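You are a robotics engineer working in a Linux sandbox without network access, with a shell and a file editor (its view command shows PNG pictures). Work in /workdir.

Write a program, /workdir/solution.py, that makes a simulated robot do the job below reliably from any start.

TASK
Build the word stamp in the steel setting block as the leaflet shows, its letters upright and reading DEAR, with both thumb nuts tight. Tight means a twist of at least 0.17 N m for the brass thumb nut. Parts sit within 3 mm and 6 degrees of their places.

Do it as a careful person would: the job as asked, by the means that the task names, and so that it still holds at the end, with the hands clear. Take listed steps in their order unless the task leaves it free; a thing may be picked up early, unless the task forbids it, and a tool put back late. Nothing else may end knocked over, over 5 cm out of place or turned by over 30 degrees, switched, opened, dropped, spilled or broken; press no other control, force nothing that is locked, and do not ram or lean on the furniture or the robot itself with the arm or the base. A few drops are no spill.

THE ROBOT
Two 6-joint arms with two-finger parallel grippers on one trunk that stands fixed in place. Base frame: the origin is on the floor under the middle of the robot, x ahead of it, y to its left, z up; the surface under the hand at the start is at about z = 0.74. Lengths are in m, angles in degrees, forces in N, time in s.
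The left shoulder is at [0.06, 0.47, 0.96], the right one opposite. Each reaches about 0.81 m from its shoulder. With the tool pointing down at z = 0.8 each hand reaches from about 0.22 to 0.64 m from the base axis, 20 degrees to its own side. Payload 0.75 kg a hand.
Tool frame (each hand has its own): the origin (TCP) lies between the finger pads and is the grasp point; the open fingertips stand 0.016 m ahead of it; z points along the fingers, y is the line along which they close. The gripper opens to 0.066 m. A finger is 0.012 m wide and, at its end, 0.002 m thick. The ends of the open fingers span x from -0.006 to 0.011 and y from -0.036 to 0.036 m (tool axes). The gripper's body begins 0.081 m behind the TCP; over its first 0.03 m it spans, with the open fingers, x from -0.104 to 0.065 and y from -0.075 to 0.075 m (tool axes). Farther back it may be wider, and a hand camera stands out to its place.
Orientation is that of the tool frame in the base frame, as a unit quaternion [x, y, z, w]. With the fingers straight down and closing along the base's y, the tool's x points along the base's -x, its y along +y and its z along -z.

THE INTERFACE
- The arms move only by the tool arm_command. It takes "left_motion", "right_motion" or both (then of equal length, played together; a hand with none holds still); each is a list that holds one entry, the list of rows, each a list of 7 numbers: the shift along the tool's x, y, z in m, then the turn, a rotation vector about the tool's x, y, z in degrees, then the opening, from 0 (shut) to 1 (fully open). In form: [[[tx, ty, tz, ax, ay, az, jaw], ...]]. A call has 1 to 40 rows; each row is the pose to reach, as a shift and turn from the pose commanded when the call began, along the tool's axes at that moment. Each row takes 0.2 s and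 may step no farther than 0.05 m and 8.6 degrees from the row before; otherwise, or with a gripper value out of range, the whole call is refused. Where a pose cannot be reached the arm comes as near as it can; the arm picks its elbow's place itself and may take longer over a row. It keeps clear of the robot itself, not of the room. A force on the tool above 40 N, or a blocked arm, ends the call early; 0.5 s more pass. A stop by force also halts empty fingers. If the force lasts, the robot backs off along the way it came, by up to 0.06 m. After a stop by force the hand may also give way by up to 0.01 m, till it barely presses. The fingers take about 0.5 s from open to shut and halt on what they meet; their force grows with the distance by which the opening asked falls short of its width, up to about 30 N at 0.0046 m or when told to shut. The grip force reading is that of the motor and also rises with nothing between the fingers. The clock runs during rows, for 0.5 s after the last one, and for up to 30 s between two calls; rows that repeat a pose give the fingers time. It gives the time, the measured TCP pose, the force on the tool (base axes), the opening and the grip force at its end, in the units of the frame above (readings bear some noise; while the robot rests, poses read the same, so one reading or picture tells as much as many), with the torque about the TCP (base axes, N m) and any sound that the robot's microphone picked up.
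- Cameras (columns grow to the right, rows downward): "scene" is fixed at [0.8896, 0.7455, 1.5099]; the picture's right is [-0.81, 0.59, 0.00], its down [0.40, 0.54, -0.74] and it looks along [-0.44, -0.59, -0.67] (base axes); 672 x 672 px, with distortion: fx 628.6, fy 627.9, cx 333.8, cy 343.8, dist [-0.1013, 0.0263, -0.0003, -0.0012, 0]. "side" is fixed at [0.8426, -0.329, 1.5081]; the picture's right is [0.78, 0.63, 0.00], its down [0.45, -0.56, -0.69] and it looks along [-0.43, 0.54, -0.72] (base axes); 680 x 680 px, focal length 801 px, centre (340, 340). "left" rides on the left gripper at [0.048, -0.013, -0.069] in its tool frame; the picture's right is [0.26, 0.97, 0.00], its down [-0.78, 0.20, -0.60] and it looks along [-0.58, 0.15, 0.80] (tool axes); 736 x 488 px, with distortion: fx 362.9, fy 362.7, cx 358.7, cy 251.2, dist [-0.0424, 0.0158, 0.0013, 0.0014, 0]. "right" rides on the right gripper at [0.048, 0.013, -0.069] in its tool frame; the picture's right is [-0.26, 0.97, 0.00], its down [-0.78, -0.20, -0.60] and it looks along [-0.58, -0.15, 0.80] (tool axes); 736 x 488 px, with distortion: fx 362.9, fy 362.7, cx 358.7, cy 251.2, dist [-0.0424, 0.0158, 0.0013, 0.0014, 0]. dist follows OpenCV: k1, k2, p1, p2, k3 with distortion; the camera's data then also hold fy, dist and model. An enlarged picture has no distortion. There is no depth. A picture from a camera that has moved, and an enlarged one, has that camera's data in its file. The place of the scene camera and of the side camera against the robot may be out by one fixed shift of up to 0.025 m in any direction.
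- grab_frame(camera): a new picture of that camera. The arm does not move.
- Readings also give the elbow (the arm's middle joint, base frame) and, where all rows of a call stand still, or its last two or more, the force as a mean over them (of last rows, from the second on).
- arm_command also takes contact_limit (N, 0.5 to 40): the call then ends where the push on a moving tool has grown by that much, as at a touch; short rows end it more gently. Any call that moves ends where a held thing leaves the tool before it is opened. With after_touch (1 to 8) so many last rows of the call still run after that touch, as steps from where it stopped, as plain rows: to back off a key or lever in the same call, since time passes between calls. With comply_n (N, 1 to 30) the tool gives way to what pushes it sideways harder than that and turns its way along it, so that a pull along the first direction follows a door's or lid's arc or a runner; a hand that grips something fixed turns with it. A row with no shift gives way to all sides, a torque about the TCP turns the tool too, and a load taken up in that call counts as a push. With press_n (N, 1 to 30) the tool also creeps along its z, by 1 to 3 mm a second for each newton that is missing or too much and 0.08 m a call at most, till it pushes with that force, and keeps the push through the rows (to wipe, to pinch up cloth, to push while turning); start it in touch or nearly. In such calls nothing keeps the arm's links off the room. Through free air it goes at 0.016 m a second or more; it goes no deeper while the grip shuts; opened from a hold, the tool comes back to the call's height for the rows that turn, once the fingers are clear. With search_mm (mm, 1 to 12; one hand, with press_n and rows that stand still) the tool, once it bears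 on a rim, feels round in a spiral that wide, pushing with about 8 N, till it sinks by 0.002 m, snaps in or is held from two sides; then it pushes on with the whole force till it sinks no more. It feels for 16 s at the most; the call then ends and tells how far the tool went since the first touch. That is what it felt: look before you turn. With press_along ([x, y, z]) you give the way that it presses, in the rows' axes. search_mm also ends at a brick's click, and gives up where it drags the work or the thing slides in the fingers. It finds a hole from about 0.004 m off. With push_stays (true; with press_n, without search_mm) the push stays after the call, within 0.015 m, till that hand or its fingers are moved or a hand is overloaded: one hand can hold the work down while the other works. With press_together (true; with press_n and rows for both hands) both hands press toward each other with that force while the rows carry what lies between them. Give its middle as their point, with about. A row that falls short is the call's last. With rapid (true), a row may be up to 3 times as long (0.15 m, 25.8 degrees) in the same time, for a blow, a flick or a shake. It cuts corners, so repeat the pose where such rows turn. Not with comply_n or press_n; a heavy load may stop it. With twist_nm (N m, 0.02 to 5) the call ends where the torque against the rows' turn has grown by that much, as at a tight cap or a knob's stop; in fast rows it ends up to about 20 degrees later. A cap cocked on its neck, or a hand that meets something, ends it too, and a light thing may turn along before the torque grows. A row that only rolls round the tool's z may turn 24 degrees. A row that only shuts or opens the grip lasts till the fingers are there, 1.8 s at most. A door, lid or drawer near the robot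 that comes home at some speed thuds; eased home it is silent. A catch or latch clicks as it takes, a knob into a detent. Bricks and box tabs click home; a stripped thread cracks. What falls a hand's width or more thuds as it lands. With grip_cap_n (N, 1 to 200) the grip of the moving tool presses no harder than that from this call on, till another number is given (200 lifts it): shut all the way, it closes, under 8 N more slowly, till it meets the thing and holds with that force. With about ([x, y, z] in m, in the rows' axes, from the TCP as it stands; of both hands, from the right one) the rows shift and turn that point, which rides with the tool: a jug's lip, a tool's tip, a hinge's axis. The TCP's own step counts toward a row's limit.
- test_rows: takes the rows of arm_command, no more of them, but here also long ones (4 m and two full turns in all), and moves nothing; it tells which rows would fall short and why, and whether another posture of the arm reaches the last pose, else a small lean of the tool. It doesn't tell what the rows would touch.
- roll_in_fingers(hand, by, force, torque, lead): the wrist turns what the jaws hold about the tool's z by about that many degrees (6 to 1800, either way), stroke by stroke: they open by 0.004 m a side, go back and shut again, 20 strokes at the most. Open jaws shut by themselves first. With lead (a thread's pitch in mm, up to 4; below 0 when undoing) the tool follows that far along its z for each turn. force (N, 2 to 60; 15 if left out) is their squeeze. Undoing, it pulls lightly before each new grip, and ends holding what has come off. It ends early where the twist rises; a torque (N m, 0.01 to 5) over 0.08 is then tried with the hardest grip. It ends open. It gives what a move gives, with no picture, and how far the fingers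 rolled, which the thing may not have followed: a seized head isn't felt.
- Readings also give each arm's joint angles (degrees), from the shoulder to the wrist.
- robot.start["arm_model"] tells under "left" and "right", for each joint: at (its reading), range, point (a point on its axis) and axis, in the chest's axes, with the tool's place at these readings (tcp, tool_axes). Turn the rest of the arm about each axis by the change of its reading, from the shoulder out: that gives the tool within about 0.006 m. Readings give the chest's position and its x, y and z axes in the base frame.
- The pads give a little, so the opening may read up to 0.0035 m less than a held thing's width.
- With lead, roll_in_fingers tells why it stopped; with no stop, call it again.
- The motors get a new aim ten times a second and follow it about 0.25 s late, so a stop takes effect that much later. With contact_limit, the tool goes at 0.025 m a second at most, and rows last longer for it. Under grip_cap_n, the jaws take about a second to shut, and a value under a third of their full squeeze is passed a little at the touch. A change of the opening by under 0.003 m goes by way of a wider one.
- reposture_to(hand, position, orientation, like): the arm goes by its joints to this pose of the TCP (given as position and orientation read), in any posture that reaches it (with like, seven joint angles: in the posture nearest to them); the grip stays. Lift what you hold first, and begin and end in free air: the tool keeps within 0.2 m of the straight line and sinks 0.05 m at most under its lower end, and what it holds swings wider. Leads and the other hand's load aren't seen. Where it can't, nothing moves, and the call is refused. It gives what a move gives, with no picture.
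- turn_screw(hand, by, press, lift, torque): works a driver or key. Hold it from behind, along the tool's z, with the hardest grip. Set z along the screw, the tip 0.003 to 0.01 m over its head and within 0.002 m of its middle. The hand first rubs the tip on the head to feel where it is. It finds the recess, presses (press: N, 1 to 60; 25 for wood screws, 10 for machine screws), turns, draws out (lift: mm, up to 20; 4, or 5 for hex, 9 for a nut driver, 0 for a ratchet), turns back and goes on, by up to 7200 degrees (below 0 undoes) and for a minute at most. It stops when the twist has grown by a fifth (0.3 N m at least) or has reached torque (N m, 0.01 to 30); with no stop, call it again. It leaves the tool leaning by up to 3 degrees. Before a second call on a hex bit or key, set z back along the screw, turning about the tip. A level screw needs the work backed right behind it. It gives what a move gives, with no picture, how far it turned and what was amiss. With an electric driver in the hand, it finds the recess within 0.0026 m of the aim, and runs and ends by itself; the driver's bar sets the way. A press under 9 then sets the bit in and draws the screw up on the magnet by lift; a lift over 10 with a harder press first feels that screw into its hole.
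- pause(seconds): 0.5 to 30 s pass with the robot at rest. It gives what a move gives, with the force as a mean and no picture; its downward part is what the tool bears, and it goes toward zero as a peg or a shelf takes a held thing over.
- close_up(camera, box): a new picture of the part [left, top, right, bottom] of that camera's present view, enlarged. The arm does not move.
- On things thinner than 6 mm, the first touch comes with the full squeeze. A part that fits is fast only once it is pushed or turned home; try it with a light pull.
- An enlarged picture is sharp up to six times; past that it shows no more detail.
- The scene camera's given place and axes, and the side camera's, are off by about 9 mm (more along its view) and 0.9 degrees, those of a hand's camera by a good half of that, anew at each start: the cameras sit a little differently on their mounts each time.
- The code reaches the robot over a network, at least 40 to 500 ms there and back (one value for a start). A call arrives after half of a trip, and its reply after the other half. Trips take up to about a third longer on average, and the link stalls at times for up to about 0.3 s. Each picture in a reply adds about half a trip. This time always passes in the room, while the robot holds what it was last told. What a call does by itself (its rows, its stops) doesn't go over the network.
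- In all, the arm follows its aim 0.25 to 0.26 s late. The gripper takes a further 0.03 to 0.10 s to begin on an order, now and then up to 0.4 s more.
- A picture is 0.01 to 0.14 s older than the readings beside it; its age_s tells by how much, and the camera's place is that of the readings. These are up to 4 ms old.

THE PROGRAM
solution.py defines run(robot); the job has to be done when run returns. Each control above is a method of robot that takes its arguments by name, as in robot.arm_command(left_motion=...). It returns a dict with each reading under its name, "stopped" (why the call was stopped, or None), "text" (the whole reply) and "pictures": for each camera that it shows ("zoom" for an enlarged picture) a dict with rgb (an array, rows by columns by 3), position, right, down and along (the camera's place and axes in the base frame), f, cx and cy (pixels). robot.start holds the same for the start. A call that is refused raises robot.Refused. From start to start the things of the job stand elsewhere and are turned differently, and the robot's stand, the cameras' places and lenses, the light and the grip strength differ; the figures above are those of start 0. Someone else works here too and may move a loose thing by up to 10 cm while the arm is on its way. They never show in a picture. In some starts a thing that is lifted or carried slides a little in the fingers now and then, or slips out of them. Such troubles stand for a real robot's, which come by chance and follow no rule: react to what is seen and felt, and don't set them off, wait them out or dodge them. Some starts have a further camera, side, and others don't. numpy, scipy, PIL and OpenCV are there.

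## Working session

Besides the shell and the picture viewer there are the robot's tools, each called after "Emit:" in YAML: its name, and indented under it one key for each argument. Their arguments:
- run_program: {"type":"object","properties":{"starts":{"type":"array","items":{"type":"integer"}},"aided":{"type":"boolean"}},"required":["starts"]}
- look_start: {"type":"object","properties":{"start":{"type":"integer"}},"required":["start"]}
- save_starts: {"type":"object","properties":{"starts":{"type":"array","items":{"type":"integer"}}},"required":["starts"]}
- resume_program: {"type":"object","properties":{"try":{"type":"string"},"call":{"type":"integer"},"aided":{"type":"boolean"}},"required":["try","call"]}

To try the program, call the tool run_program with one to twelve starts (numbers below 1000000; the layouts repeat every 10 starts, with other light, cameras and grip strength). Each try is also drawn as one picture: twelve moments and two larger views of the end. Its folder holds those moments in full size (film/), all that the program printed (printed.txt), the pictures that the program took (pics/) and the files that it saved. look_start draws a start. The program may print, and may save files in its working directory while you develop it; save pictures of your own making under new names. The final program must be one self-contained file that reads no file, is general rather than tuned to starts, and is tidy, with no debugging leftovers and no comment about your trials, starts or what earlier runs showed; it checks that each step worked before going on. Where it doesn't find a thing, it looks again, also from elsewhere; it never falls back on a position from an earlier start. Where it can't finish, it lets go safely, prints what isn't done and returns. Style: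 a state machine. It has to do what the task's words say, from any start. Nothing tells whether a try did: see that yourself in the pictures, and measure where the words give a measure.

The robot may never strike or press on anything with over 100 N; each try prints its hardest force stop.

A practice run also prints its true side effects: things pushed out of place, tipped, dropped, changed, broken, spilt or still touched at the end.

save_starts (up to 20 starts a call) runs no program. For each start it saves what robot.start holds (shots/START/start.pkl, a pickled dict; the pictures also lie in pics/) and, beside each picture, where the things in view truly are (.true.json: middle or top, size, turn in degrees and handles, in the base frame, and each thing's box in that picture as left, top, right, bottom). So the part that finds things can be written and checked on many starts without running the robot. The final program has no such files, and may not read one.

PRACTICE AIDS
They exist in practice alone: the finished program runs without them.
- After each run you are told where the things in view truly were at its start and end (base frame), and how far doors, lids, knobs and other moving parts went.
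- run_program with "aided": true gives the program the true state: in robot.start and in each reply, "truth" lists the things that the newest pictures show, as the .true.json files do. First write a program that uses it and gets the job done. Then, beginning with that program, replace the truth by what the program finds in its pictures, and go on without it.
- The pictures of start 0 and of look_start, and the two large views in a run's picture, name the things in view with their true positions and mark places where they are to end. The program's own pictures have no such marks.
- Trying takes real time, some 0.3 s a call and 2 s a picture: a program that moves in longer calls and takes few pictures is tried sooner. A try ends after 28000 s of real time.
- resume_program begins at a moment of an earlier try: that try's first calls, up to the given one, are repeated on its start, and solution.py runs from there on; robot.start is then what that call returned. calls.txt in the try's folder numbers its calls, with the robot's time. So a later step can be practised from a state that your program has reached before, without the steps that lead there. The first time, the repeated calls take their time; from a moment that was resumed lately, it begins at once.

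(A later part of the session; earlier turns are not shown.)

```bash
cd /workdir; cat src/j_job.py
```

```text
# ---------------------------------------------------------------- the job

VIEWS = [('left', (0.28, 0.19, 1.04), -15), ('left', (0.27, 0.05, 1.02), -15), ('left', (0.28, -0.02, 0.97), -15),
         ('left', (0.36, 0.1, 1.0), 60), ('right', (0.27, -0.08, 1.0), 15), ('right', (0.36, -0.03, 0.98), -50),
         ('right', (0.33, -0.16, 0.95), 15), ('left', (0.33, 0.02, 0.95), 0), ('left', (0.31, 0.17, 0.95), 0)]
MOST_TRIES, MOST_TROUBLES = 14, 25


class State(enum.Enum):
    RISE, SURVEY, CHOOSE, PICK, SET_DOWN, INSERT, VERIFY, DRAW, SCREW, INSPECT, RECOVER, RETREAT, END = range(13)


class Work(enum.Enum):
    PLACE, RUN_DOWN, SNUG, TIGHTEN = 'put in place', 'run down', 'made snug', 'tightened'


class Job:
    """The state machine. Each state is the method of its name, which returns the next state."""

    def __init__(self, robot):
        self.parts = make_parts()
        self.block, self.frame, self.handle, *self.letters, first, second, self.leaflet = self.parts
        self.nuts = [first, second]
        self.hands = Hands(robot, self.parts)
        self.eyes = self.hands.eyes
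        # One nut alone would lever the plate up, so both go down before either is tightened.
        self.steps = [(part, Work.PLACE) for part in [self.frame] + self.letters + [self.handle]] + [
            (first, Work.PLACE), (first, Work.RUN_DOWN), (second, Work.PLACE), (second, Work.SNUG),
            (first, Work.TIGHTEN), (second, Work.TIGHTEN)]
        self.move = self.way = self.reading = None
        self.drawn = np.zeros(3)
        self.tries = self.misses = self.troubles = self.draws = self.rounds = 0

    @property
    def belief(self):
        return self.hands.belief

    def run(self, state=State.RISE):
        while state is not State.END:
            try:
                state = getattr(self, state.name.lower())()
            except Trouble as trouble:
                print(f'{state.name.lower()}: {trouble}')
                self.troubles += 1
                if state in (State.PICK, State.SET_DOWN, State.INSERT, State.DRAW):
                    self.move.hold.cost += 0.5
                if state is State.RETREAT:
                    state = State.END
                else:
                    state = State.RECOVER if self.troubles < MOST_TROUBLES else State.RETREAT
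        for part, work in self.steps:
            print(f'Not done: the {part} is not {work.value}.')

    def step_done(self):
        part, work = self.steps.pop(0)
        self.tries = 0
        print(f'The {part} is {work.value}.')

    def rise(self):
        self.hands.rise()
        return State.SURVEY

    # ---- finding the parts

    def missing(self):
        return [part for part in [self.leaflet] + self.parts[:-1]
                if part in self.hands.lost or part not in self.belief.support]

    def views(self):
        """Tool poses to look from: first round the places where parts were lost, then over the whole table."""
        sides = sorted(SIDES, key=lambda side: side in self.hands.parked)
        for part, at in list(self.hands.lost.items()):
            for yaw in (0, 70, -70, 140, -140):
                tool = hanging((*at[:2], 0.93), yaw) @ shift(0.11)
                side = next((side for side in sides if self.hands.room().arm_cost(side, tool) < 1), None)
                if side and part in self.hands.lost:
                    yield side, tool
        for side, at, yaw in VIEWS:
            yield side, hanging(at, yaw)

    def search(self, part):
        """Seeks a part in the last picture; a lost one may also have come to rest in its seat or on the block."""
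        if part is self.leaflet:
            return self.eyes.find(part, ((0.25, 0.55), (0.3, 0.8)), 8)
        if self.belief.knows(part) and self.eyes.track(part, STANDING):
            return True
        if self.move and self.move.part is part and self.move.support != TABLE and self.belief.knows(self.move.support):
            if self.eyes.find_at(part, self.move.support, self.move.place, ASKEW):
                return True
        if self.eyes.find(part, ZONE):
            return True
        if part not in self.hands.lost or part is self.block:
            return False
        near = around(self.belief.place(self.block)[:, 3], 0.1)
        return any(self.eyes.find(part, near, 3, height, PERCHED) for height in (0.013, 0.024, 0.038))

    def survey(self):
        least = 0 if self.eyes.bare.any() else 2
        for count, (side, tool) in enumerate(self.views()):
            if count >= least and not self.missing():
                break
            self.hands.travel(side, tool)
            self.hands.look(side)
            for part in self.hands.confirm_all(but=self.missing()):
                if part is not self.block:
                    self.belief.forget(part)
            for part in self.missing():
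                if self.search(part):
                    self.hands.lost.pop(part, None)
            self.eyes.map_table()
        return State.CHOOSE

    # ---- choosing the next move

    def seats(self, part):
        """What a part goes on, and its places there."""
        if part is self.frame:
            return self.block, [shift(z=POCKET_FLOOR * MM) @ turn('z', yaw) for yaw in (0, 180)]
        if part is self.handle:
            return self.frame, [shift(z=PLATE_SEAT * MM) @ turn('z', yaw) for yaw in (0, 180)]
        if part in self.letters:
            slot = self.letters.index(part)
            if slot == 0:
                self.reading = turn('z', 180 * (self.belief.place(self.frame)[1, 0] > 0))
            return self.frame, [self.reading @ shift((slot - 1.5) * PITCH * MM, 0, LETTER_SEAT * MM)]
        taken = [self.end_of(nut) for nut in self.nuts if (nut, Work.PLACE) not in self.steps]
        return self.frame, [shift(end * STUD_X * MM, 0, NUT_SEAT * MM) @ turn('z', yaw)
                            for end in (-1, 1) if end not in taken for yaw in range(0, 360, 45)]

    def end_of(self, nut):
        return np.sign(self.belief.between(self.frame, nut)[0][0, 3])

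    def picks(self, part):
        if self.belief.support[part] in SIDES:
            return [(0.0, self.move.side, self.move.hold)]
        return holds_on(self.hands.room([part]), part)

    def draw_needed(self):
        """Plans to draw the block nearer, by its frame, if a stud is too far off for a hand to turn its nut well."""
        room = self.hands.room(self.eyes.riders(self.block))
        if self.draws > 3 or stud_stretch(room, self.belief.place(self.block)) < STEADY_REACH + 7 * MM:
            return False
        near = self.hands.room([self.frame])
        picks = holds_on(near, self.frame)
        sides = [side for side in SIDES if any(side in pick for pick in picks)]
        if not sides:
            return False
        side, self.way = plan_draw(self.eyes, room, self.block, sides, self.drawn)
        end = shift(*self.way) @ self.belief.place(self.frame)
        hold = cheapest_at(near, [pick for pick in picks if side in pick], end, LEAVE_GAP)[2]
        if not (hold and self.way.any()):
            return False
        self.move = Move(self.frame, side, hold, self.block, self.belief.between(self.block, self.frame)[0])
        return True

    def choose(self):
        if not self.steps:
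            return State.INSPECT
        part, work = self.steps[0]
        self.tries += 1
        if self.tries > MOST_TRIES:
            return State.RETREAT
        absent = [each for each in self.missing() if each in (part, self.block, self.leaflet)]
        if absent:
            self.tries += 4
            raise Trouble(f'not found: {absent}')
        seat = self.seat_of(part)
        if seat is None and work is not Work.PLACE:
            self.steps.insert(0, (part, Work.PLACE))
            return State.CHOOSE
        if seat is not None and work is Work.PLACE:
            self.belief.seat(part, self.seats(part)[0], seat, part.play)
            self.step_done()
            return State.CHOOSE
        held = self.belief.support[part] in SIDES
        if part is not self.frame and not held and self.draw_needed():
            return State.DRAW
        room = self.hands.room(self.eyes.riders(part))
        if work is Work.PLACE:
            spots = free_spots(self.eyes, room, part)
            move = plan_move(room, part, self.picks(part), *self.seats(part), spots, self.misses * held)
        else:
            move = plan_screwing(room, part, self.frame, shift(*seat[:2, 3], NUT_SEAT * MM))
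        if move is None:
            raise Trouble(f'there is no way to get at the {part}')
        self.move = move
        if work is not Work.PLACE:
            return State.SCREW
        return self.carry() if held else State.PICK

    # ---- handling

    def carry(self):
        return State.SET_DOWN if self.move.support == TABLE else State.INSERT

    def pick(self):
        if not self.hands.reach(self.move):
            return State.CHOOSE
        self.hands.grasp(self.move)
        self.misses = 0
        return self.carry()

    def set_down(self):
        self.hands.set_down(self.move)
        return State.CHOOSE

    def insert(self):
        move, hands = self.move, self.hands
        hands.travel(move.side, hands.vantage(move))
        hands.check_held(move)
        if not hands.sight_anew(move.side, move.support, least=0.15):
            return State.CHOOSE
        hands.travel(move.side, hands.over_goal(move, move.part.mouth + 0.025))
        depth = (THREAD_LENGTH * (move.part in self.nuts) + 3) * MM
        # Feeling round with a long part that is half in would drag the block, so those are aimed anew first.
        if not hands.insert(move, depth, 0 if move.part in (self.frame, self.handle) and self.misses < 2 else 2):
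            print(f'The {move.part} did not go in.')
            self.misses += 1
            hands.withdraw(move.side)
            return State.CHOOSE
        if move.part in self.nuts:
            hands.start_thread(move)
        else:
            self.belief.seat(move.part, move.support, move.place, move.part.play)
        hands.let_go(move)
        return State.VERIFY

    def seat_of(self, part):
        """The seat that a part is believed to be in, or None. That of a nut is as high as the nut is on its stud."""
        if not self.belief.knows(part) or self.belief.support[part] in SIDES:
            return None
        if part in self.nuts:
            x, y, z = self.belief.between(self.frame, part)[0][:3, 3] / MM
            threaded = np.hypot(abs(x) - STUD_X, y) < 2.5 and -2 < z - NUT_SEAT < THREAD_LENGTH + 2.5
            return shift(np.sign(x) * STUD_X * MM, 0, z * MM) if threaded else None
        support, seats = self.seats(part)
        for seat in seats:
            off = np.abs(step_of(inv(seat) @ self.belief.between(support, part)[0]))
            if off[:3].max() < 2.4 * MM and np.degrees(off[3:].max()) < 4.5:
                return seat
        return None

    def verify(self):
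        part, side = self.move.part, self.move.side
        self.hands.look(side)
        for below in self.belief.stack(part)[:-1]:
            self.hands.track(below)
        if not self.eyes.track(part, ASKEW):
            self.hands.lose(part)
            raise Trouble(f'the {part} is not where it was left')
        return State.CHOOSE

    def draw(self):
        if self.hands.reach(self.move):
            start = self.belief.place(self.block)
            self.draws, self.drawn = self.draws + 1, self.drawn + self.way
            self.hands.draw(self.move, self.way)
            self.hands.sight_anew(self.move.side, self.frame)
            self.drawn += (self.belief.place(self.block) - start)[:3, 3] - self.way
        return State.CHOOSE

    def screw(self):
        move, hands, (nut, work) = self.move, self.hands, self.steps[0]
        self.belief.seat(nut, self.frame, raised(move.place, hands.height(move)), nut.play)
        if not hands.reach(move):
            return State.CHOOSE
        hands.run_down(move)
        loose = 0 if work is Work.RUN_DOWN else hands.tighten(move, TIGHT if work is Work.TIGHTEN else SNUG)
        hands.let_go(move)
        self.step_done()
        # A nut that still had some way to go has pressed the plate down, which may have eased the other one.
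        if not self.steps and loose > 25 and self.rounds < 3:
            self.rounds += 1
            self.steps = [(other, Work.TIGHTEN) for other in self.nuts if other is not nut]
        return State.CHOOSE

    # ---- ending

    def inspect(self):
        self.hands.sight_anew(self.move.side, self.move.part)
        for part in [self.handle] + self.nuts:
            if not self.eyes.confirm(part):
                self.eyes.track(part, ASKEW)
            if self.seat_of(part) is None:
                self.steps.append((part, Work.PLACE))
        return State.RETREAT

    def recover(self):
        for side in SIDES:
            if side not in self.hands.parked:
                self.hands.back_off(side)
        return State.SURVEY

    def retreat(self):
        for side in SIDES:
            part = self.hands.held(side)
            if part:
                room, table = self.hands.room(), self.belief.place(TABLE)
                for spot in free_spots(self.eyes, room, part):
                    if room.cost(side, spot, self.move.hold, LEAVE_GAP) < np.inf and self.hands.set_down(
                            Move(part, side, self.move.hold, TABLE, inv(table) @ spot)):
                        break
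            self.hands.park(side)
        return State.END


def run(robot):
    Job(robot).run()
```

```bash
cd /workdir; cat src/i_skills.py
```

```text
# ---------------------------------------------------------------- skills

PARKING = {'left': hanging((0.27, 0.36, 1.1), -15), 'right': hanging((0.28, -0.34, 1.07), 15)}
HUBS = {'left': (0.35, 0.08), 'right': (0.35, -0.1)}
TOUCH = 7.0
BITE, SNUG, FIRM, TIGHT = 0.1, 0.14, 0.2, 0.27
FREE_TURNS, SPARE_GAP, PRESS = 5.2, 2.3 * MM, 3 * MM
STANDING, SET_DOWN, DRAGGED = (spread((mm, mm, 0.1), (0.1, 0.1, mm)) for mm in (6, 2.5, 1.5))
IN_FINGERS, ASKEW, ALONG_STUD = spread(2, 5), spread(5, 10), spread((0, 0, 2), 0)


def raised(place, height):
    return shift(z=height) @ place


class Hands:
    """What the arms do with the parts, guided by the hand cameras."""

    def __init__(self, robot, parts):
        self.parts, self.arms = parts, {side: Arm(robot, side) for side in SIDES}
        self.eyes = Eyes(parts, {side: arm.mount for side, arm in self.arms.items()})
        self.gauged, self.parked, self.lost, self.turns = set(), set(), {}, {}

    @property
    def belief(self):
        for side, arm in self.arms.items():
            if self.eyes.belief.joints.get(side) is not arm.q:
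                self.eyes.belief.arm_at(side, arm.q)
        return self.eyes.belief

    def held(self, side):
        return next((part for part in self.parts if self.belief.support.get(part) == side), None)

    def load(self, side):
        """Points all over what a hand holds, in its tool frame."""
        part = self.held(side)
        return apply(self.belief.between(side, part)[0], part.skin) if part else np.zeros((0, 3))

    def room(self, but=()):
        carried = [part for side in SIDES if self.held(side) for part in self.eyes.riders(self.held(side))]
        return Room(self.belief, self.parts, list(but) + carried)

    def lose(self, part):
        """Notes that a part has to be sought near where it was. One that carries others keeps its last pose."""
        self.lost[part] = self.belief.place(part)[:3, 3]
        if len(self.eyes.riders(part)) == 1:
            self.belief.forget(part)

    # ---- going about

    def path(self, side, tools, start=None):
        path = [self.arms[side].q if start is None else start]
        for tool in tools:
            path += line(SIDES[side], path[-1], self.belief.readings_for(side, tool))
        return path[1:]

    @staticmethod
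    def check(side, stopped):
        if stopped:
            raise Trouble(f'the {side} arm was stopped: {stopped}')

    def go(self, side, *tools):
        self.check(side, self.arms[side].follow(self.path(side, tools)))

    def travel(self, side, goal):
        """Takes the hand up, over and down to goal, as low as the things on the way allow."""
        for other in SIDES:
            if other != side:
                self.park(other)
        self.parked.discard(side)
        self.check(side, self.arms[side].follow(*self.route(side, goal)))

    def route(self, side, goal):
        arm, room, load, start = self.arms[side], self.room(), self.load(side), self.belief.place(side)
        lowest = np.vstack([load, (0, 0, FINGERTIP * MM)])
        floor = CLUTTER_Z + max(-(lowest @ tool[2, :3]).min() for tool in (start, goal))
        for height in floor + np.array([0, 0.025, 0.05, 0.09, 0.15, 0.27]):
            up, over = (raised(tool, max(0.0, height - tool[2, 3])) for tool in (start, goal))
            hub = [pose(tool[:3, :3], (*HUBS[side], tool[2, 3])) for tool in (up, over)]
            for stops in ([over], hub + [over]):
                rise = self.path(side, [up])
                across = self.path(side, stops, rise[-1])
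                if room.passes(side, across, max(arm.opening, arm.jaw), load):
                    return rise, across, self.path(side, [goal], across[-1])
        raise Trouble(f'there is no free way for the {side} hand')

    def park(self, side):
        if side not in self.parked:
            self.check(side, self.arms[side].follow(*self.route(side, PARKING[side])))
            self.parked.add(side)

    def rise(self):
        """Takes both hands straight up, over everything, and then to their parking places."""
        for arm in self.arms.values():
            arm.anchor(joints_for(arm.sign, raised(arm.tool, max(0.0, 1.07 - arm.tool[2, 3]))))
        for side in sorted(SIDES, key=lambda side: -abs(self.arms[side].tool[1, 3])):
            self.arms[side].anchor(joints_for(SIDES[side], PARKING[side]))
            self.parked.add(side)

    def withdraw(self, side):
        """Lifts a hand clear of its work; it opens fully unless it holds a part."""
        arm = self.arms[side]
        self.go(side, raised(self.belief.place(side), 0.05))
        if not self.held(side):
            arm.grip(FULL_OPENING)
        arm.anchor(arm.q)

    def back_off(self, side):
        """Takes a hand out of whatever it was doing; it keeps only a part that it still holds."""
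        arm = self.arms[side]
        if self.held(side) and arm.opening < 12 * MM:
            self.lose(self.held(side))
        if not self.held(side):
            arm.grip(arm.opening + 2 * PICK_GAP)
        self.withdraw(side)

    # ---- looking

    def look(self, side):
        arm = self.arms[side]
        picture = arm.picture()
        self.eyes.show(side, picture, arm.q, arm.opening)
        if not self.held(side) and side not in self.gauged and self.eyes.gauge_fingers():
            self.gauged.add(side)

    def track(self, part, least=0.3):
        """Updates a part from the last picture; if it should show there and doesn't, it is sought farther off."""
        eyes, support = self.eyes, self.belief.support[part]
        if support == TABLE:
            return eyes.track(part, STANDING, least) or eyes.find(part, around(self.belief.place(part)[:, 3], 0.12))
        if support in SIDES:
            return eyes.track(part, IN_FINGERS, least) or eyes.track(part, ASKEW)
        return eyes.confirm(part, least)

    def confirm_all(self, but=()):
        """Sharpens the belief on the resting parts; returns the loose ones that should show but are not to be seen."""
        resting = [part for part in self.parts[:-1]
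                   if part not in but and self.belief.knows(part) and self.belief.support[part] not in SIDES]
        return [part for part in resting if not self.eyes.confirm(part) and self.belief.support[part] == TABLE
                and self.eyes.in_view(part) and not self.track(part)]

    def sight_anew(self, side, part, least=0.3):
        """Looks at a part and what it rests on; tells whether it still is about where it was believed to be."""
        before, stack = self.belief.place(part), self.belief.stack(part)
        self.look(side)
        if self.held(side):
            self.track(self.held(side))
        self.confirm_all(but=stack)
        if not any([self.track(each, least) for each in stack]):
            self.lose(stack[0])
            raise Trouble(f'the {stack[0]} is not where it was')
        moved = step_of(inv(before) @ self.belief.place(part))
        return np.linalg.norm(moved[:3]) < 0.012 and np.degrees(np.linalg.norm(moved[3:])) < 12

    # ---- fine moves

    def offset(self, key, goal):
        """The shift and turn, in base axes, that take a hand or what it holds to goal."""
        now = self.belief.place(key)
        return goal[:3, 3] - now[:3, 3], rotvec(goal @ inv(now))

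    def tool_for(self, side, key, goal):
        """The tool pose that brings key, the hand or what it holds, to goal."""
        return goal @ self.belief.between(key, side)[0]

    def centre(self, side, key, goal, tolerance):
        """Trims the wrist till key will pass through goal when the shoulder alone lowers the arm."""
        arm = self.arms[side]
        for _ in range(4):
            way, twist = self.offset(key, goal)
            rates = jacobian(arm.sign, arm.q)
            rates[:3] += np.cross(rates[3:].T, self.belief.between(side, key)[0][:3, 3] @ arm.tool[:3, :3].T).T
            change = np.linalg.solve(rates[[0, 1, 2, 5]][:, [1, 3, 4, 5]], np.r_[way, twist[2]])[1:]
            miss = np.linalg.norm(rates[:2, 3:] @ change)
            if (miss < tolerance and abs(np.degrees(change[2])) < 0.45) or way[2] > -2 * MM:
                return
            self.check(side, arm.trim(np.clip(np.degrees(change), -4, 4)))

    def lower(self, side, key, goal, straight_from, beyond=0.0):
        """Lowers key to goal, or beyond it, till it meets something; tells how far over goal it ends."""
        for _ in range(30):
            height = -self.offset(key, goal)[0][2]
            if height + beyond < 0.8 * MM or self.arms[side].push > TOUCH:
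                break
            straight = height < straight_from
            self.check(side, self.arms[side].sink(min(height + beyond, (3.0 if straight else 1.8) * MM), straight))
        return height

    # ---- pick and place

    def reach(self, move):
        """Brings the open fingers round the part; False if it has moved so that a new plan is needed."""
        part, side, hold, arm = move.part, move.side, move.hold, self.arms[move.side]
        self.travel(side, raised(self.belief.place(part) @ hold.tool, 0.06))
        if not self.sight_anew(side, part):
            return False
        self.eyes.map_table()
        arm.jaw = min(hold.width + 2 * PICK_GAP, FULL_OPENING)
        self.go(side, *(raised(self.belief.place(part) @ hold.tool, height) for height in (0.045, 0.02)))
        if not self.sight_anew(side, part):
            self.withdraw(side)
            return False
        goal = self.belief.place(part) @ hold.tool
        self.go(side, raised(goal, 0.006))
        self.centre(side, side, goal, 0.9 * MM)
        self.lower(side, side, goal, 0, beyond=-1.2 * MM)
        if np.abs(self.offset(side, goal)[0]).max() > 4.5 * MM:
            raise Trouble(f'the fingers do not get down to the {part}')
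        return True

    def pinch(self, move):
        arm = self.arms[move.side]
        arm.grip(0)
        if not -4.5 * MM < arm.opening - move.hold.width < 2 * MM:
            raise Trouble(f'the fingers closed to {arm.opening / MM:.1f} mm on the {move.part}')

    def grasp(self, move):
        """Closes the fingers on the part, which from then on goes with the hand."""
        try:
            self.pinch(move)
        except Trouble:
            self.lose(move.part)
            raise
        slid = step_of(self.belief.between(move.side, move.part)[0] @ move.hold.tool) * (1, 0, 1, 0, 1, 0)
        place = pose_of(slid) @ inv(move.hold.tool)
        carry = adjoint(inv(place))
        self.belief.seat(move.part, move.side, place, carry @ spread((0.8, 0.4, 0.8), (1, 1, 0.8)) @ carry.T)

    def check_held(self, move):
        if self.arms[move.side].opening < move.hold.width - 6 * MM:
            self.lose(move.part)
            raise Trouble(f'the {move.part} has left the fingers')

    def goal(self, move):
        return self.belief.place(move.support) @ move.place

    def height(self, move):
        """How far the part is over its goal."""
        return -self.offset(move.part, self.goal(move))[0][2]

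    def over_goal(self, move, height):
        """The tool pose at which the held part is this high over its goal."""
        return self.tool_for(move.side, move.part, raised(self.goal(move), height))

    def let_go(self, move):
        arm = self.arms[move.side]
        arm.relax()
        arm.grip(move.hold.width + 2 * LEAVE_GAP)
        self.withdraw(move.side)

    def set_down(self, move):
        """Stands the held part on its spot of the table; False if that has been taken meanwhile."""
        self.travel(move.side, self.over_goal(move, 0.04))
        self.check_held(move)
        self.look(move.side)
        self.confirm_all()
        self.track(move.part)
        if self.room().gap(apply(self.goal(move), move.part.look.corners)) < 8 * MM:
            return False
        self.go(move.side, self.over_goal(move, 0.004))
        self.lower(move.side, move.part, self.goal(move), np.inf, beyond=4 * MM)
        self.check_held(move)
        place = self.belief.between(TABLE, move.part)[0]
        self.belief.seat(move.part, TABLE, shift(*place[:2, 3]) @ turn('z', yaw_of(place)), SET_DOWN)
        self.let_go(move)
        return True

    def vantage(self, move):
        """A tool pose near the goal from which the held part hides least of what it goes into."""
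        over, room, arm = self.over_goal(move, move.part.mouth + 0.027), self.room(), self.arms[move.side]
        load, options = self.load(move.side), [(0.5, over)]
        for x, y in itertools.product((0, -0.03, 0.03, 0.06), (0, -0.03, 0.03, -0.055, 0.055)):
            way = over[:3, :2] @ (x, y)
            tool = shift(*way[:2]) @ over
            if room.arm_cost(move.side, tool) < 3 and (x == y == 0 or room.passes(
                    move.side, [self.belief.readings_for(move.side, tool)], arm.opening, load)):
                options.append((self.eyes.doubt(move.support, move.side, tool) + 0.002 * np.hypot(x, y), tool))
        return cheapest(options)[0][1]

    def sight_fit(self, move):
        """Looks at the held part and at the little that shows of its seat."""
        self.check_held(move)
        self.look(move.side)
        self.track(move.part)
        for other in self.eyes.riders(self.belief.stack(move.support)[0]):
            self.eyes.confirm(other, least=0.04)

    def insert(self, move, depth, seeks):
        """Lowers the held part into its seat; tells whether it got to within depth of it."""
        part, side = move.part, move.side
        self.go(side, self.over_goal(move, part.mouth + 0.024), self.over_goal(move, part.mouth + 0.009))
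        self.sight_fit(move)
        self.centre(side, part, raised(self.goal(move), part.mouth), 0.7 * MM)
        self.lower(side, part, self.goal(move), part.mouth - 2 * MM, beyond=3 * MM)
        for _ in range(seeks):
            if self.height(move) > depth:
                self.arms[side].seek(-self.belief.place(side)[2, :3])
        self.check_held(move)
        if self.height(move) > depth:
            self.sight_fit(move)
        self.belief.loosen(self.belief.stack(move.support)[0], DRAGGED)
        return self.height(move) < depth

    def draw(self, move, way):
        """Pulls the block along way by the frame in its pocket."""
        side, arm, block = move.side, self.arms[move.side], move.support
        self.pinch(move)
        start = self.belief.place(side)
        tools = [shift(*share * way - PRESS * UP) @ start for share in np.linspace(0, 1.05, 6)]
        stopped = arm.haul(self.path(side, tools))
        gone = (self.belief.place(side) - start)[:2, 3]
        self.belief.nudge(block, shift(*gone) @ self.belief.place(block), SET_DOWN)
        self.check(side, stopped)
        self.let_go(move)

    # ---- screwing

    def sector(self, move):
        return self.room([move.part]).sector(move.side, self.goal(move), move.hold)

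    def astray(self, move):
        """How far (mm) the nut lies from its place between the fingers, along the tool's axes."""
        return (self.belief.between(move.side, move.part)[0] - inv(move.hold.tool))[:3, 3] / MM

    def roll(self, move, level, stops, free, **options):
        """Rolls the hand round the stud through these angles of the last joint, as for a nut this high over its seat.

        Tells why it was stopped, if it was.
        """
        side, arm, nut = move.side, self.arms[move.side], raised(self.goal(move), level)
        angles = [arm.aim[5] - arm.bias[5]]
        for stop in stops:
            angles += list(np.linspace(angles[-1], stop, int(abs(stop - angles[-1]) / 20) + 2)[1:])
        tools = rolled(self.belief, side, nut, move.hold, angles)
        return arm.roll([self.belief.readings_for(side, tool) for tool in tools], free, **options)

    def wind_back(self, move, first, last):
        """Opens the fingers a little and brings them round the nut to where a stroke begins."""
        side, arm, stops, seen = move.side, self.arms[move.side], [first], []
        arm.grip(move.hold.width + 2 * STROKE_GAP)
        for _ in range(6):
            self.check(side, self.roll(move, self.height(move), stops, True))
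            if abs(self.astray(move)[2]) < 3.5:
                self.look(side)
                self.confirm_all(but=[move.part])
                seen.append(self.eyes.track(move.part, ALONG_STUD))
                x, y, z = self.astray(move)
                if seen[-1] and -2.2 < x < 3 and abs(y) < 2.5 and -3 < z < 4:
                    return
            stops = [first + np.clip(last - first, -50, 50), first]
        if seen and not any(seen):
            self.lose(move.part)
        raise Trouble(f'the fingers do not come to rest round the {move.part}')

    def level(self, move):
        """The height over its seat of a nut that lay just right in the fingers as they are now."""
        return self.height(move) + self.astray(move)[2] * MM

    def stroke(self, move, level, angle, **options):
        """Turns the gripped nut on till the last joint is at angle; tells whether a twist stopped it short."""
        arm = self.arms[move.side]
        before, stopped = arm.q[5], self.roll(move, level, [angle], False, **options)
        turns = abs(arm.q[5] - before) / 360
        self.turns[move.part] = self.turns.get(move.part, 0.0) + turns
        lower = np.clip(self.height(move) + 0.5 * MM, 0, turns * THREAD_PITCH * MM)
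        self.belief.nudge(move.part, raised(self.belief.place(move.part), -lower), spread((0, 0, 0.15 * turns), 0))
        if np.linalg.norm(self.astray(move)[:2]) > 7 or 'torque' not in (stopped or 'torque'):
            raise Trouble(f'the hand was pushed off the {move.part}')
        return bool(stopped)

    def start_thread(self, move):
        """Turns the held nut on the end of its thread, so that it takes."""
        self.belief.seat(move.part, move.support, raised(move.place, THREAD_LENGTH * MM), move.part.play)
        self.turns[move.part] = 0.0
        self.stroke(move, self.level(move) - PRESS, self.sector(move)[1], twist_nm=SNUG)

    def spare(self, move):
        """How far (degrees) the nut surely turns before it meets the plate, by the count of its turns or by sight."""
        seen = (self.height(move) - SPARE_GAP) / (THREAD_PITCH * MM)
        return 360 * max(FREE_TURNS - self.turns.get(move.part, 0.0), seen)

    def run_down(self, move):
        """Spins the nut down till it is just short of the plate, or till it is stiff in two strokes running."""
        (first, last), stiff = self.sector(move), 0
        for _ in range(int(360 * (THREAD_LENGTH / THREAD_PITCH + 4) / abs(last - first)) + 3):
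            if self.spare(move) < 60 or stiff > 1:
                return
            self.wind_back(move, first, last)
            self.pinch(move)
            end = first + np.sign(last - first) * np.clip(self.spare(move), 0, abs(last - first))
            stopped = self.stroke(move, self.level(move) - PRESS, end, twist_nm=SNUG)
            stiff = stiff + 1 if stopped or self.arms[move.side].torque > FIRM else 0
        raise Trouble(f'the {move.part} does not come down')

    def tighten(self, move, twist):
        """Turns the nut on till it takes this twist, or is firm and slips in the pads; tells how far it ran loose.

        The twists are readings, which exceed the true ones by the wrist's friction of about 0.025 N m.
        """
        arm, (first, last), loose = self.arms[move.side], self.sector(move), 0
        for _ in range(int(360 * 3.5 / abs(last - first)) + 1):
            self.wind_back(move, first, last)
            self.pinch(move)
            level, felt, firm_at = self.level(move) - PRESS / 3, [], []
            while abs(last - arm.q[5]) > 6 and np.linalg.norm(self.astray(move)[:2]) < 4.5:
                step = 6 if len(felt) < 2 or max(felt[-2:]) > BITE else 18
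                self.stroke(move, level, arm.aim[5] + np.clip(last - arm.aim[5], -step, step))
                felt.append(arm.torque)
                loose += step * (arm.torque < SNUG)
                if arm.torque > FIRM:
                    firm_at.append(self.astray(move)[:2])
                slips = len(firm_at) > 1 and np.linalg.norm(firm_at[-1] - firm_at[0]) > 2
                if arm.torque > twist or len(firm_at) > 5 or slips:
                    return loose
        raise Trouble(f'the {move.part} does not take a twist of {twist} N m')
```

```bash
cd /workdir; cat src/f_eyes.py src/e_belief.py
```

```text
# ---------------------------------------------------------------- looking

ZONE = (0.22, 0.6), (-0.3, 0.42)
CELL = 2 * MM


def around(at, radius):
    return (at[0] - radius, at[0] + radius), (at[1] - radius, at[1] + radius)


class Eyes:
    """Reads the hand cameras' pictures into the belief."""

    def __init__(self, parts, mounts):
        self.parts = parts
        self.belief = Belief(parts)
        for side, mount in mounts.items():
            self.belief.support[side, 'mount'], self.belief.base[side, 'mount'] = side, mount
        self.picture = self.side = self.camera = self.fingers = None
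        xs, ys = np.meshgrid(*(np.arange(low, high, CELL) for low, high in ZONE))
        self.cells = np.dstack([xs, ys, np.full(xs.shape, TABLE_Z)])
        self.bare = np.zeros(self.cells.shape[:2], bool)

    def show(self, side, picture, q, opening):
        """Makes this picture, taken at joint readings q, the one that is looked at."""
        self.picture, self.side, self.camera = picture, side, (side, 'mount')
        self.fingers = fingers_shape(opening)
        self.belief.arm_at(side, q)

    def screens(self, belief, but=()):
        """What may hide edges in the picture: the fingers and the known parts."""
        back = inv(belief.place(self.camera))
        bodies = [(self.fingers.solids, back @ belief.place(self.side), 0.8 * MM)]
        return bodies + [(part.look.shape.solids, back @ belief.place(part), 0.5 * MM)
                         for part in self.parts if part not in but and belief.knows(part)]

    def riders(self, part):
        """The part and all that rests on it."""
        return [part] + [other for other in self.parts if part in self.belief.stack(other)[:-1]]

    def gauge_fingers(self):
        """Finds the empty fingers in the picture, which tells how the camera sits on the hand."""
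        place, cov = self.belief.expect(self.camera, self.side)
        cov = cov + spread(0.3, 0.1)
        sight = Sight(self.picture, self.fingers, place, cov, hunt(self.picture, self.fingers, place, cov, []), [])
        if sight.score < 0.5:
            return False
        self.belief.learn(self.camera, self.side, sight, 0.05)
        return True

    def sight(self, belief, part, slack, pinned=False, least=0.3):
        """The part as seen near where the belief has it, give or take slack; None if it isn't there."""
        place, cov = belief.expect(self.camera, part)
        cov = cov + slack + spread(0.2, 0.2)
        cloud = cov
        if pinned:
            ray = unit(inv(place)[:3, 3])
            pin = np.diag([0, 0, 0, 0, 0, np.radians(part.look.yaw_step) ** -2])
            pin[:3, :3] = (np.eye(3) - np.outer(ray, ray)) / (1.2 * part.look.grain * MM) ** 2
            cloud = np.linalg.inv(np.linalg.inv(cov) + pin)
        shape, others = part.look.shape, self.screens(belief, [part])
        sight = Sight(self.picture, shape, place, cov, hunt(self.picture, shape, place, cloud, others), others)
        if not pinned:
            unmoved = Sight(self.picture, shape, place, cov, place, others)
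            if unmoved.score + unmoved.weakest / 2 + 0.1 > sight.score + sight.weakest / 2:
                sight = unmoved
        if sight.score < part.look.surest or self.share(belief, part, sight.place) < least:
            return None
        if belief.support[part] in SIDES:
            return sight
        # A long part that has moved lengthwise still shows its long edges in their places, but no others.
        moved = np.abs(step_of(inv(place) @ sight.place))
        still = not pinned and moved[:2].max() < 1.5 * MM and np.degrees(moved[5]) < 1.5
        if sight.weakest < (0.45 if still else 0.62) * sight.score:
            return None
        plain = not pinned and (sight.score > 0.8 or not (slack.any() or belief.support[part] == TABLE))
        return sight if plain or self.painted(part.look, sight.place, others) else None

    def share(self, belief, part, place):
        """How much of a part shows at this pose in the picture, leaving aside what it carries."""
        edges = Edges(self.picture, part.look.shape, place, self.screens(belief, self.riders(part)), 1)
        return edges.count / max(edges.possible, 1)

    def painted(self, look, place, others):
        spots = apply(place, look.spots)
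        pixels = self.picture.pixels(spots)
        which = self.picture.inside(pixels) & unhidden(spots, others + [(look.shape.solids, place, -0.3 * MM)])
        return which.mean() > 0.15 and look.paint(self.picture.sample(pixels[which][None])[0], which)

    def agrees(self, part, sight):
        """Takes in a sight if it suits the belief; tells whether it did."""
        trial = self.belief.copy()
        suits = trial.learn(self.camera, part, sight, part.look.size) < 20
        if suits:
            self.belief = trial
        return suits

    def confirm(self, part, least=0.3):
        """Whether the part shows where it is believed to be, which sharpens the belief."""
        sight = self.sight(self.belief, part, spread(0, 0), least=least)
        return bool(sight) and self.agrees(part, sight)

    def track(self, part, slack, least=0.3):
        """Updates a part that may have moved by about slack; tells whether it was seen."""
        sight = self.sight(self.belief, part, slack, least=least)
        if not sight or self.agrees(part, sight):
            return bool(sight)
        if sight.weakest < 0.6 and self.belief.support[part] not in SIDES:
            return False
        self.belief.loosen(part, slack)
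        self.belief.learn(self.camera, part, sight, part.look.size)
        return True

    def in_view(self, part):
        """Whether most of the part would show in the picture, were it where it is believed to be."""
        return self.share(self.belief, part, self.belief.between(self.camera, part)[0]) > 0.6

    def doubt(self, part, side, tool):
        """How roughly (m) one picture from this tool pose would place a part that stands level."""
        back = inv(tool @ self.belief.between(side, (side, 'mount'))[0])
        bodies = [(self.fingers.solids, back @ tool, 2 * MM)]
        for other in self.parts:
            if other is not part and self.belief.knows(other):
                held = self.belief.support[other] == side
                place = tool @ self.belief.between(side, other)[0] if held else self.belief.place(other)
                bodies.append((other.look.shape.solids, back @ place, 2 * MM))
        place = back @ self.belief.place(part)
        edges = Edges(self.picture, part.look.shape, place, bodies, 1)
        if edges.count < 8:
            return np.inf
        rates = edges.rates(place)[0][:, [0, 1, 5]] / (1, 1, 0.06)
        return np.sqrt(np.trace(np.linalg.inv(rates.T @ rates + np.eye(3))))

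    def find(self, part, bounds, tries=3, height=0.0, prior=ON_TABLE):
        """Seeks a part at this height over the table, within bounds (x and y ranges); tells whether it was seen."""
        camera, table = self.belief.place(self.camera), self.belief.place(TABLE)
        others, found = self.screens(self.belief, self.riders(part)), []
        for guess in scan(self.picture, part.look, inv(camera) @ table @ shift(z=height), bounds, others, tries):
            trial = self.belief.copy()
            trial.seat(part, TABLE, inv(table) @ camera @ self.same_way(part, guess), prior)
            sight = not self.taken(trial, part) and self.sight(trial, part, spread(0, 0), pinned=True)
            if sight and sight.score > 0.62 and sight.weakest > 0.75 * (len(self.riders(part)) > 1):
                found.append((sight.weakest * self.share(trial, part, sight.place) ** 0.3, trial, sight))
        if not found:
            return False
        _, trial, sight = max(found, key=lambda each: each[0])
        if not (self.belief.support.get(part) == TABLE and self.agrees(part, sight)):
            trial.learn(self.camera, part, sight, part.look.size)
            self.belief = trial
        return True

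    def find_at(self, part, support, place, prior):
        """Seeks a part near this place on a support; tells whether it was seen."""
        trial = self.belief.copy()
        trial.seat(part, support, place, prior)
        sight = self.sight(trial, part, spread(0, 0), least=0.5)
        if sight and sight.score > 0.7 and self.painted(part.look, sight.place, self.screens(trial, [part])):
            trial.learn(self.camera, part, sight, part.look.size)
            self.belief = trial
        return self.belief is trial

    def taken(self, trial, part):
        """Whether another part is known to stand where the trial has this one."""
        core = apply(trial.place(part), (0, 0, 7 * MM))
        return any(solid.distance(apply(inv(trial.place(other)), core)) < 4 * MM
                   for other in self.parts if other not in self.riders(part) and trial.knows(other)
                   for solid in other.bulk)

    def same_way(self, part, place):
        """Of the poses in the picture at which a part looks as at place, the one nearest to its believed turn."""
        if not self.belief.knows(part):
            return place
        turned = yaw_of(inv(place) @ self.belief.between(self.camera, part)[0])
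        return place @ turn('z', turned - wrap(turned, part.look.period))

    def map_table(self):
        """Notes which of the table's cells in view are bare: of even colour, or taken only by the job's parts."""
        points = apply(inv(self.belief.place(self.camera)), self.cells)
        pixels, ranges = self.picture.pixels(points), np.linalg.norm(points, axis=2)
        seen = self.picture.inside(pixels, 6) & (points[..., 2] > 0.5 * ranges)
        fingers, *parts = [(solids, place, 5 * MM) for solids, place, _ in self.screens(self.belief, self.parts[-1:])]
        seen[seen] = unhidden(points[seen], [fingers])
        if seen.any():
            blur = 0.6 * CELL * self.picture.f[0] / np.median(ranges[seen])
            flat = self.picture.sample(pixels, cv2.GaussianBlur(self.picture.rgb, (0, 0), blur))
            light, dark = cv2.dilate(flat, None), cv2.erode(flat, None)
            even = (light - dark).max(axis=2) < 0.18 * (25 + light.max(axis=2))
            self.bare[seen] = even[seen] | ~unhidden(points[seen], parts)

    def at_cells(self, grid, points):
        """The values of a grid over the table's cells under these points."""
        columns, rows = np.rint((points[:, :2] - self.cells[0, 0, :2]) / CELL).astype(int).T
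        return grid[rows.clip(0, len(grid) - 1), columns.clip(0, grid.shape[1] - 1)]


# ---------------------------------------------------------------- what is known

TABLE_Z = 0.74
TABLE = 'table'
JOINT_DOUBT = np.array([0.7, 0.6, 0.6, 3.0, 3.0, 4.5])
STAND_DOUBT = spread((5, 5, 3), (0.35, 0.35, 0))
WANDER = spread(0.5, 0.12)
ON_TABLE, PERCHED = spread((40, 40, 0.1), (0.1, 0.1, 20)), spread((40, 40, 6), (8, 8, 20))


class Belief:
    """A Kalman filter over the arms' stands and joint offsets, the hand cameras' mounts and the parts' poses.

    Each arm also has a small pose error, its wander, that fades as the arm moves on. A part rests on
    the table, on another part or in a hand (named by its side), and its pose is kept relative to that.
    """

    def __init__(self, parts):
        keys = list(itertools.product(SIDES, ('stand', 'joints', 'mount', 'wander'))) + [TABLE] + list(parts)
        self.slot = {key: slice(6 * i, 6 * i + 6) for i, key in enumerate(keys)}
        self.x = np.zeros(6 * len(keys))
        self.cov = np.zeros((len(self.x), len(self.x)))
        self.support, self.base, self.joints = {}, {}, {}
        self.reset(TABLE, spread((0, 0, 2), 0))
        for side in SIDES:
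            self.reset((side, 'stand'), STAND_DOUBT)
            self.reset((side, 'joints'), np.diag(np.radians(JOINT_DOUBT) ** 2))
            self.reset((side, 'mount'), spread(5, 0.45))
            self.reset((side, 'wander'), WANDER)

    def copy(self):
        twin = copy.copy(self)
        for name in ('x', 'cov', 'support', 'base', 'joints'):
            setattr(twin, name, getattr(self, name).copy())
        return twin

    def reset(self, key, cov):
        slot = self.slot[key]
        self.x[slot] = self.cov[slot] = self.cov[:, slot] = 0
        self.cov[slot, slot] = cov

    def loosen(self, key, cov):
        self.cov[self.slot[key], self.slot[key]] += cov

    def seat(self, part, support, place, cov):
        """From now on the part rests on support, at place in its frame."""
        self.support[part], self.base[part] = support, place
        self.reset(part, cov)

    def forget(self, part):
        self.support.pop(part, None)

    def knows(self, part):
        return part == TABLE or part in SIDES or (part in self.support and self.knows(self.support[part]))

    def stack(self, part):
        """The part and all that it rests on, from the table up."""
        return self.stack(self.support[part]) + [part] if part in self.support else []

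    def nudge(self, part, place, cov):
        """The part has been moved to this pose in the base frame, give or take cov."""
        self.base[part] = inv(self.place(self.support[part])) @ place @ inv(pose_of(self.x[self.slot[part]]))
        self.loosen(part, cov)

    def arm_at(self, side, q):
        """Takes note of an arm's joint readings."""
        if side in self.joints:
            way = step_of(inv(tool_at(SIDES[side], self.joints[side])) @ tool_at(SIDES[side], q))
            kept = np.exp(-(np.linalg.norm(way[:3]) + 0.1 * np.linalg.norm(way[3:])) / 0.15)
            slot = self.slot[side, 'wander']
            self.x[slot] *= kept
            self.cov[slot] *= kept
            self.cov[:, slot] *= kept
            self.cov[slot, slot] += WANDER * (1 - kept ** 2)
        self.joints[side] = q

    def stand(self, side):
        shoulder = shift(*shoulder_of(SIDES[side]))
        return shoulder @ pose_of(self.x[self.slot[side, 'stand']]) @ inv(shoulder)

    def tool(self, side, q):
        """Where the tool truly is at joint readings q."""
        tool = self.stand(side) @ tool_at(SIDES[side], q + np.degrees(self.x[self.slot[side, 'joints']]))
        wander = self.x[self.slot[side, 'wander']]
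        return pose(rotation(wander[3:]) @ tool[:3, :3], tool[:3, 3] + wander[:3])

    def readings_for(self, side, tool):
        """The joint readings at which the tool truly has this pose."""
        wander = self.x[self.slot[side, 'wander']]
        plain = inv(self.stand(side)) @ pose(rotation(-wander[3:]) @ tool[:3, :3], tool[:3, 3] - wander[:3])
        return joints_for(SIDES[side], plain) - np.degrees(self.x[self.slot[side, 'joints']])

    def locate(self, key):
        """The pose in the base frame of a hand, a camera, the table or a part, and its rates by the state."""
        if key in SIDES:
            place = self.tool(key, self.joints[key])
            rates, carry = np.zeros((6, len(self.x))), adjoint(shift(*place[:3, 3]))
            true_q = self.joints[key] + np.degrees(self.x[self.slot[key, 'joints']])
            rates[:, self.slot[key, 'stand']] = adjoint(shift(*shoulder_of(SIDES[key])))
            rates[:, self.slot[key, 'joints']] = carry @ jacobian(SIDES[key], true_q)
            rates[:, self.slot[key, 'wander']] = carry
            return place, rates
        if key == TABLE:
            under, rates = shift(z=TABLE_Z), np.zeros((6, len(self.x)))
        else:
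            under, rates = self.locate(self.support[key])
            under = under @ self.base[key]
        step = self.x[self.slot[key]]
        rates[:, self.slot[key]] = adjoint(under @ shift(*step[:3]))
        return under @ pose_of(step), rates

    def place(self, key):
        return self.locate(key)[0]

    def between(self, a, b):
        """The pose of b in the frame of a, and the rates of its small moves in its own frame."""
        (first, first_rates), (second, second_rates) = self.locate(a), self.locate(b)
        return inv(first) @ second, adjoint(inv(second)) @ (second_rates - first_rates)

    def expect(self, a, b):
        place, rates = self.between(a, b)
        return place, rates @ self.cov @ rates.T

    def learn(self, camera, key, sight, size):
        """Takes in a sight of a thing of this size; tells how surprising it was (chi squared)."""
        eye = inv(sight.place)[:3, 3]
        floor = spread(0.1, np.degrees(0.2 * MM / size))
        floor[:3, :3] += np.outer(eye, eye) * (0.12 * MM / size) ** 2
        soften = np.linalg.inv(np.eye(6) + sight.info @ floor)
        info, pull = soften @ sight.info, soften @ sight.pull
        prior = self.x.copy()
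        for _ in range(4):
            place, rates = self.between(camera, key)
            off = step_of(inv(sight.place) @ place) + rates @ (prior - self.x)
            cov = rates @ self.cov @ rates.T
            share = np.linalg.inv(np.eye(6) + info @ cov)
            ask = share @ (pull - info @ off)
            self.x = prior + self.cov @ rates.T @ ask
        gain = self.cov @ rates.T
        self.cov = self.cov - gain @ share @ info @ gain.T
        self.cov = (self.cov + self.cov.T) / 2
        return ask @ (cov + np.linalg.inv(info + np.eye(6))) @ ask
```

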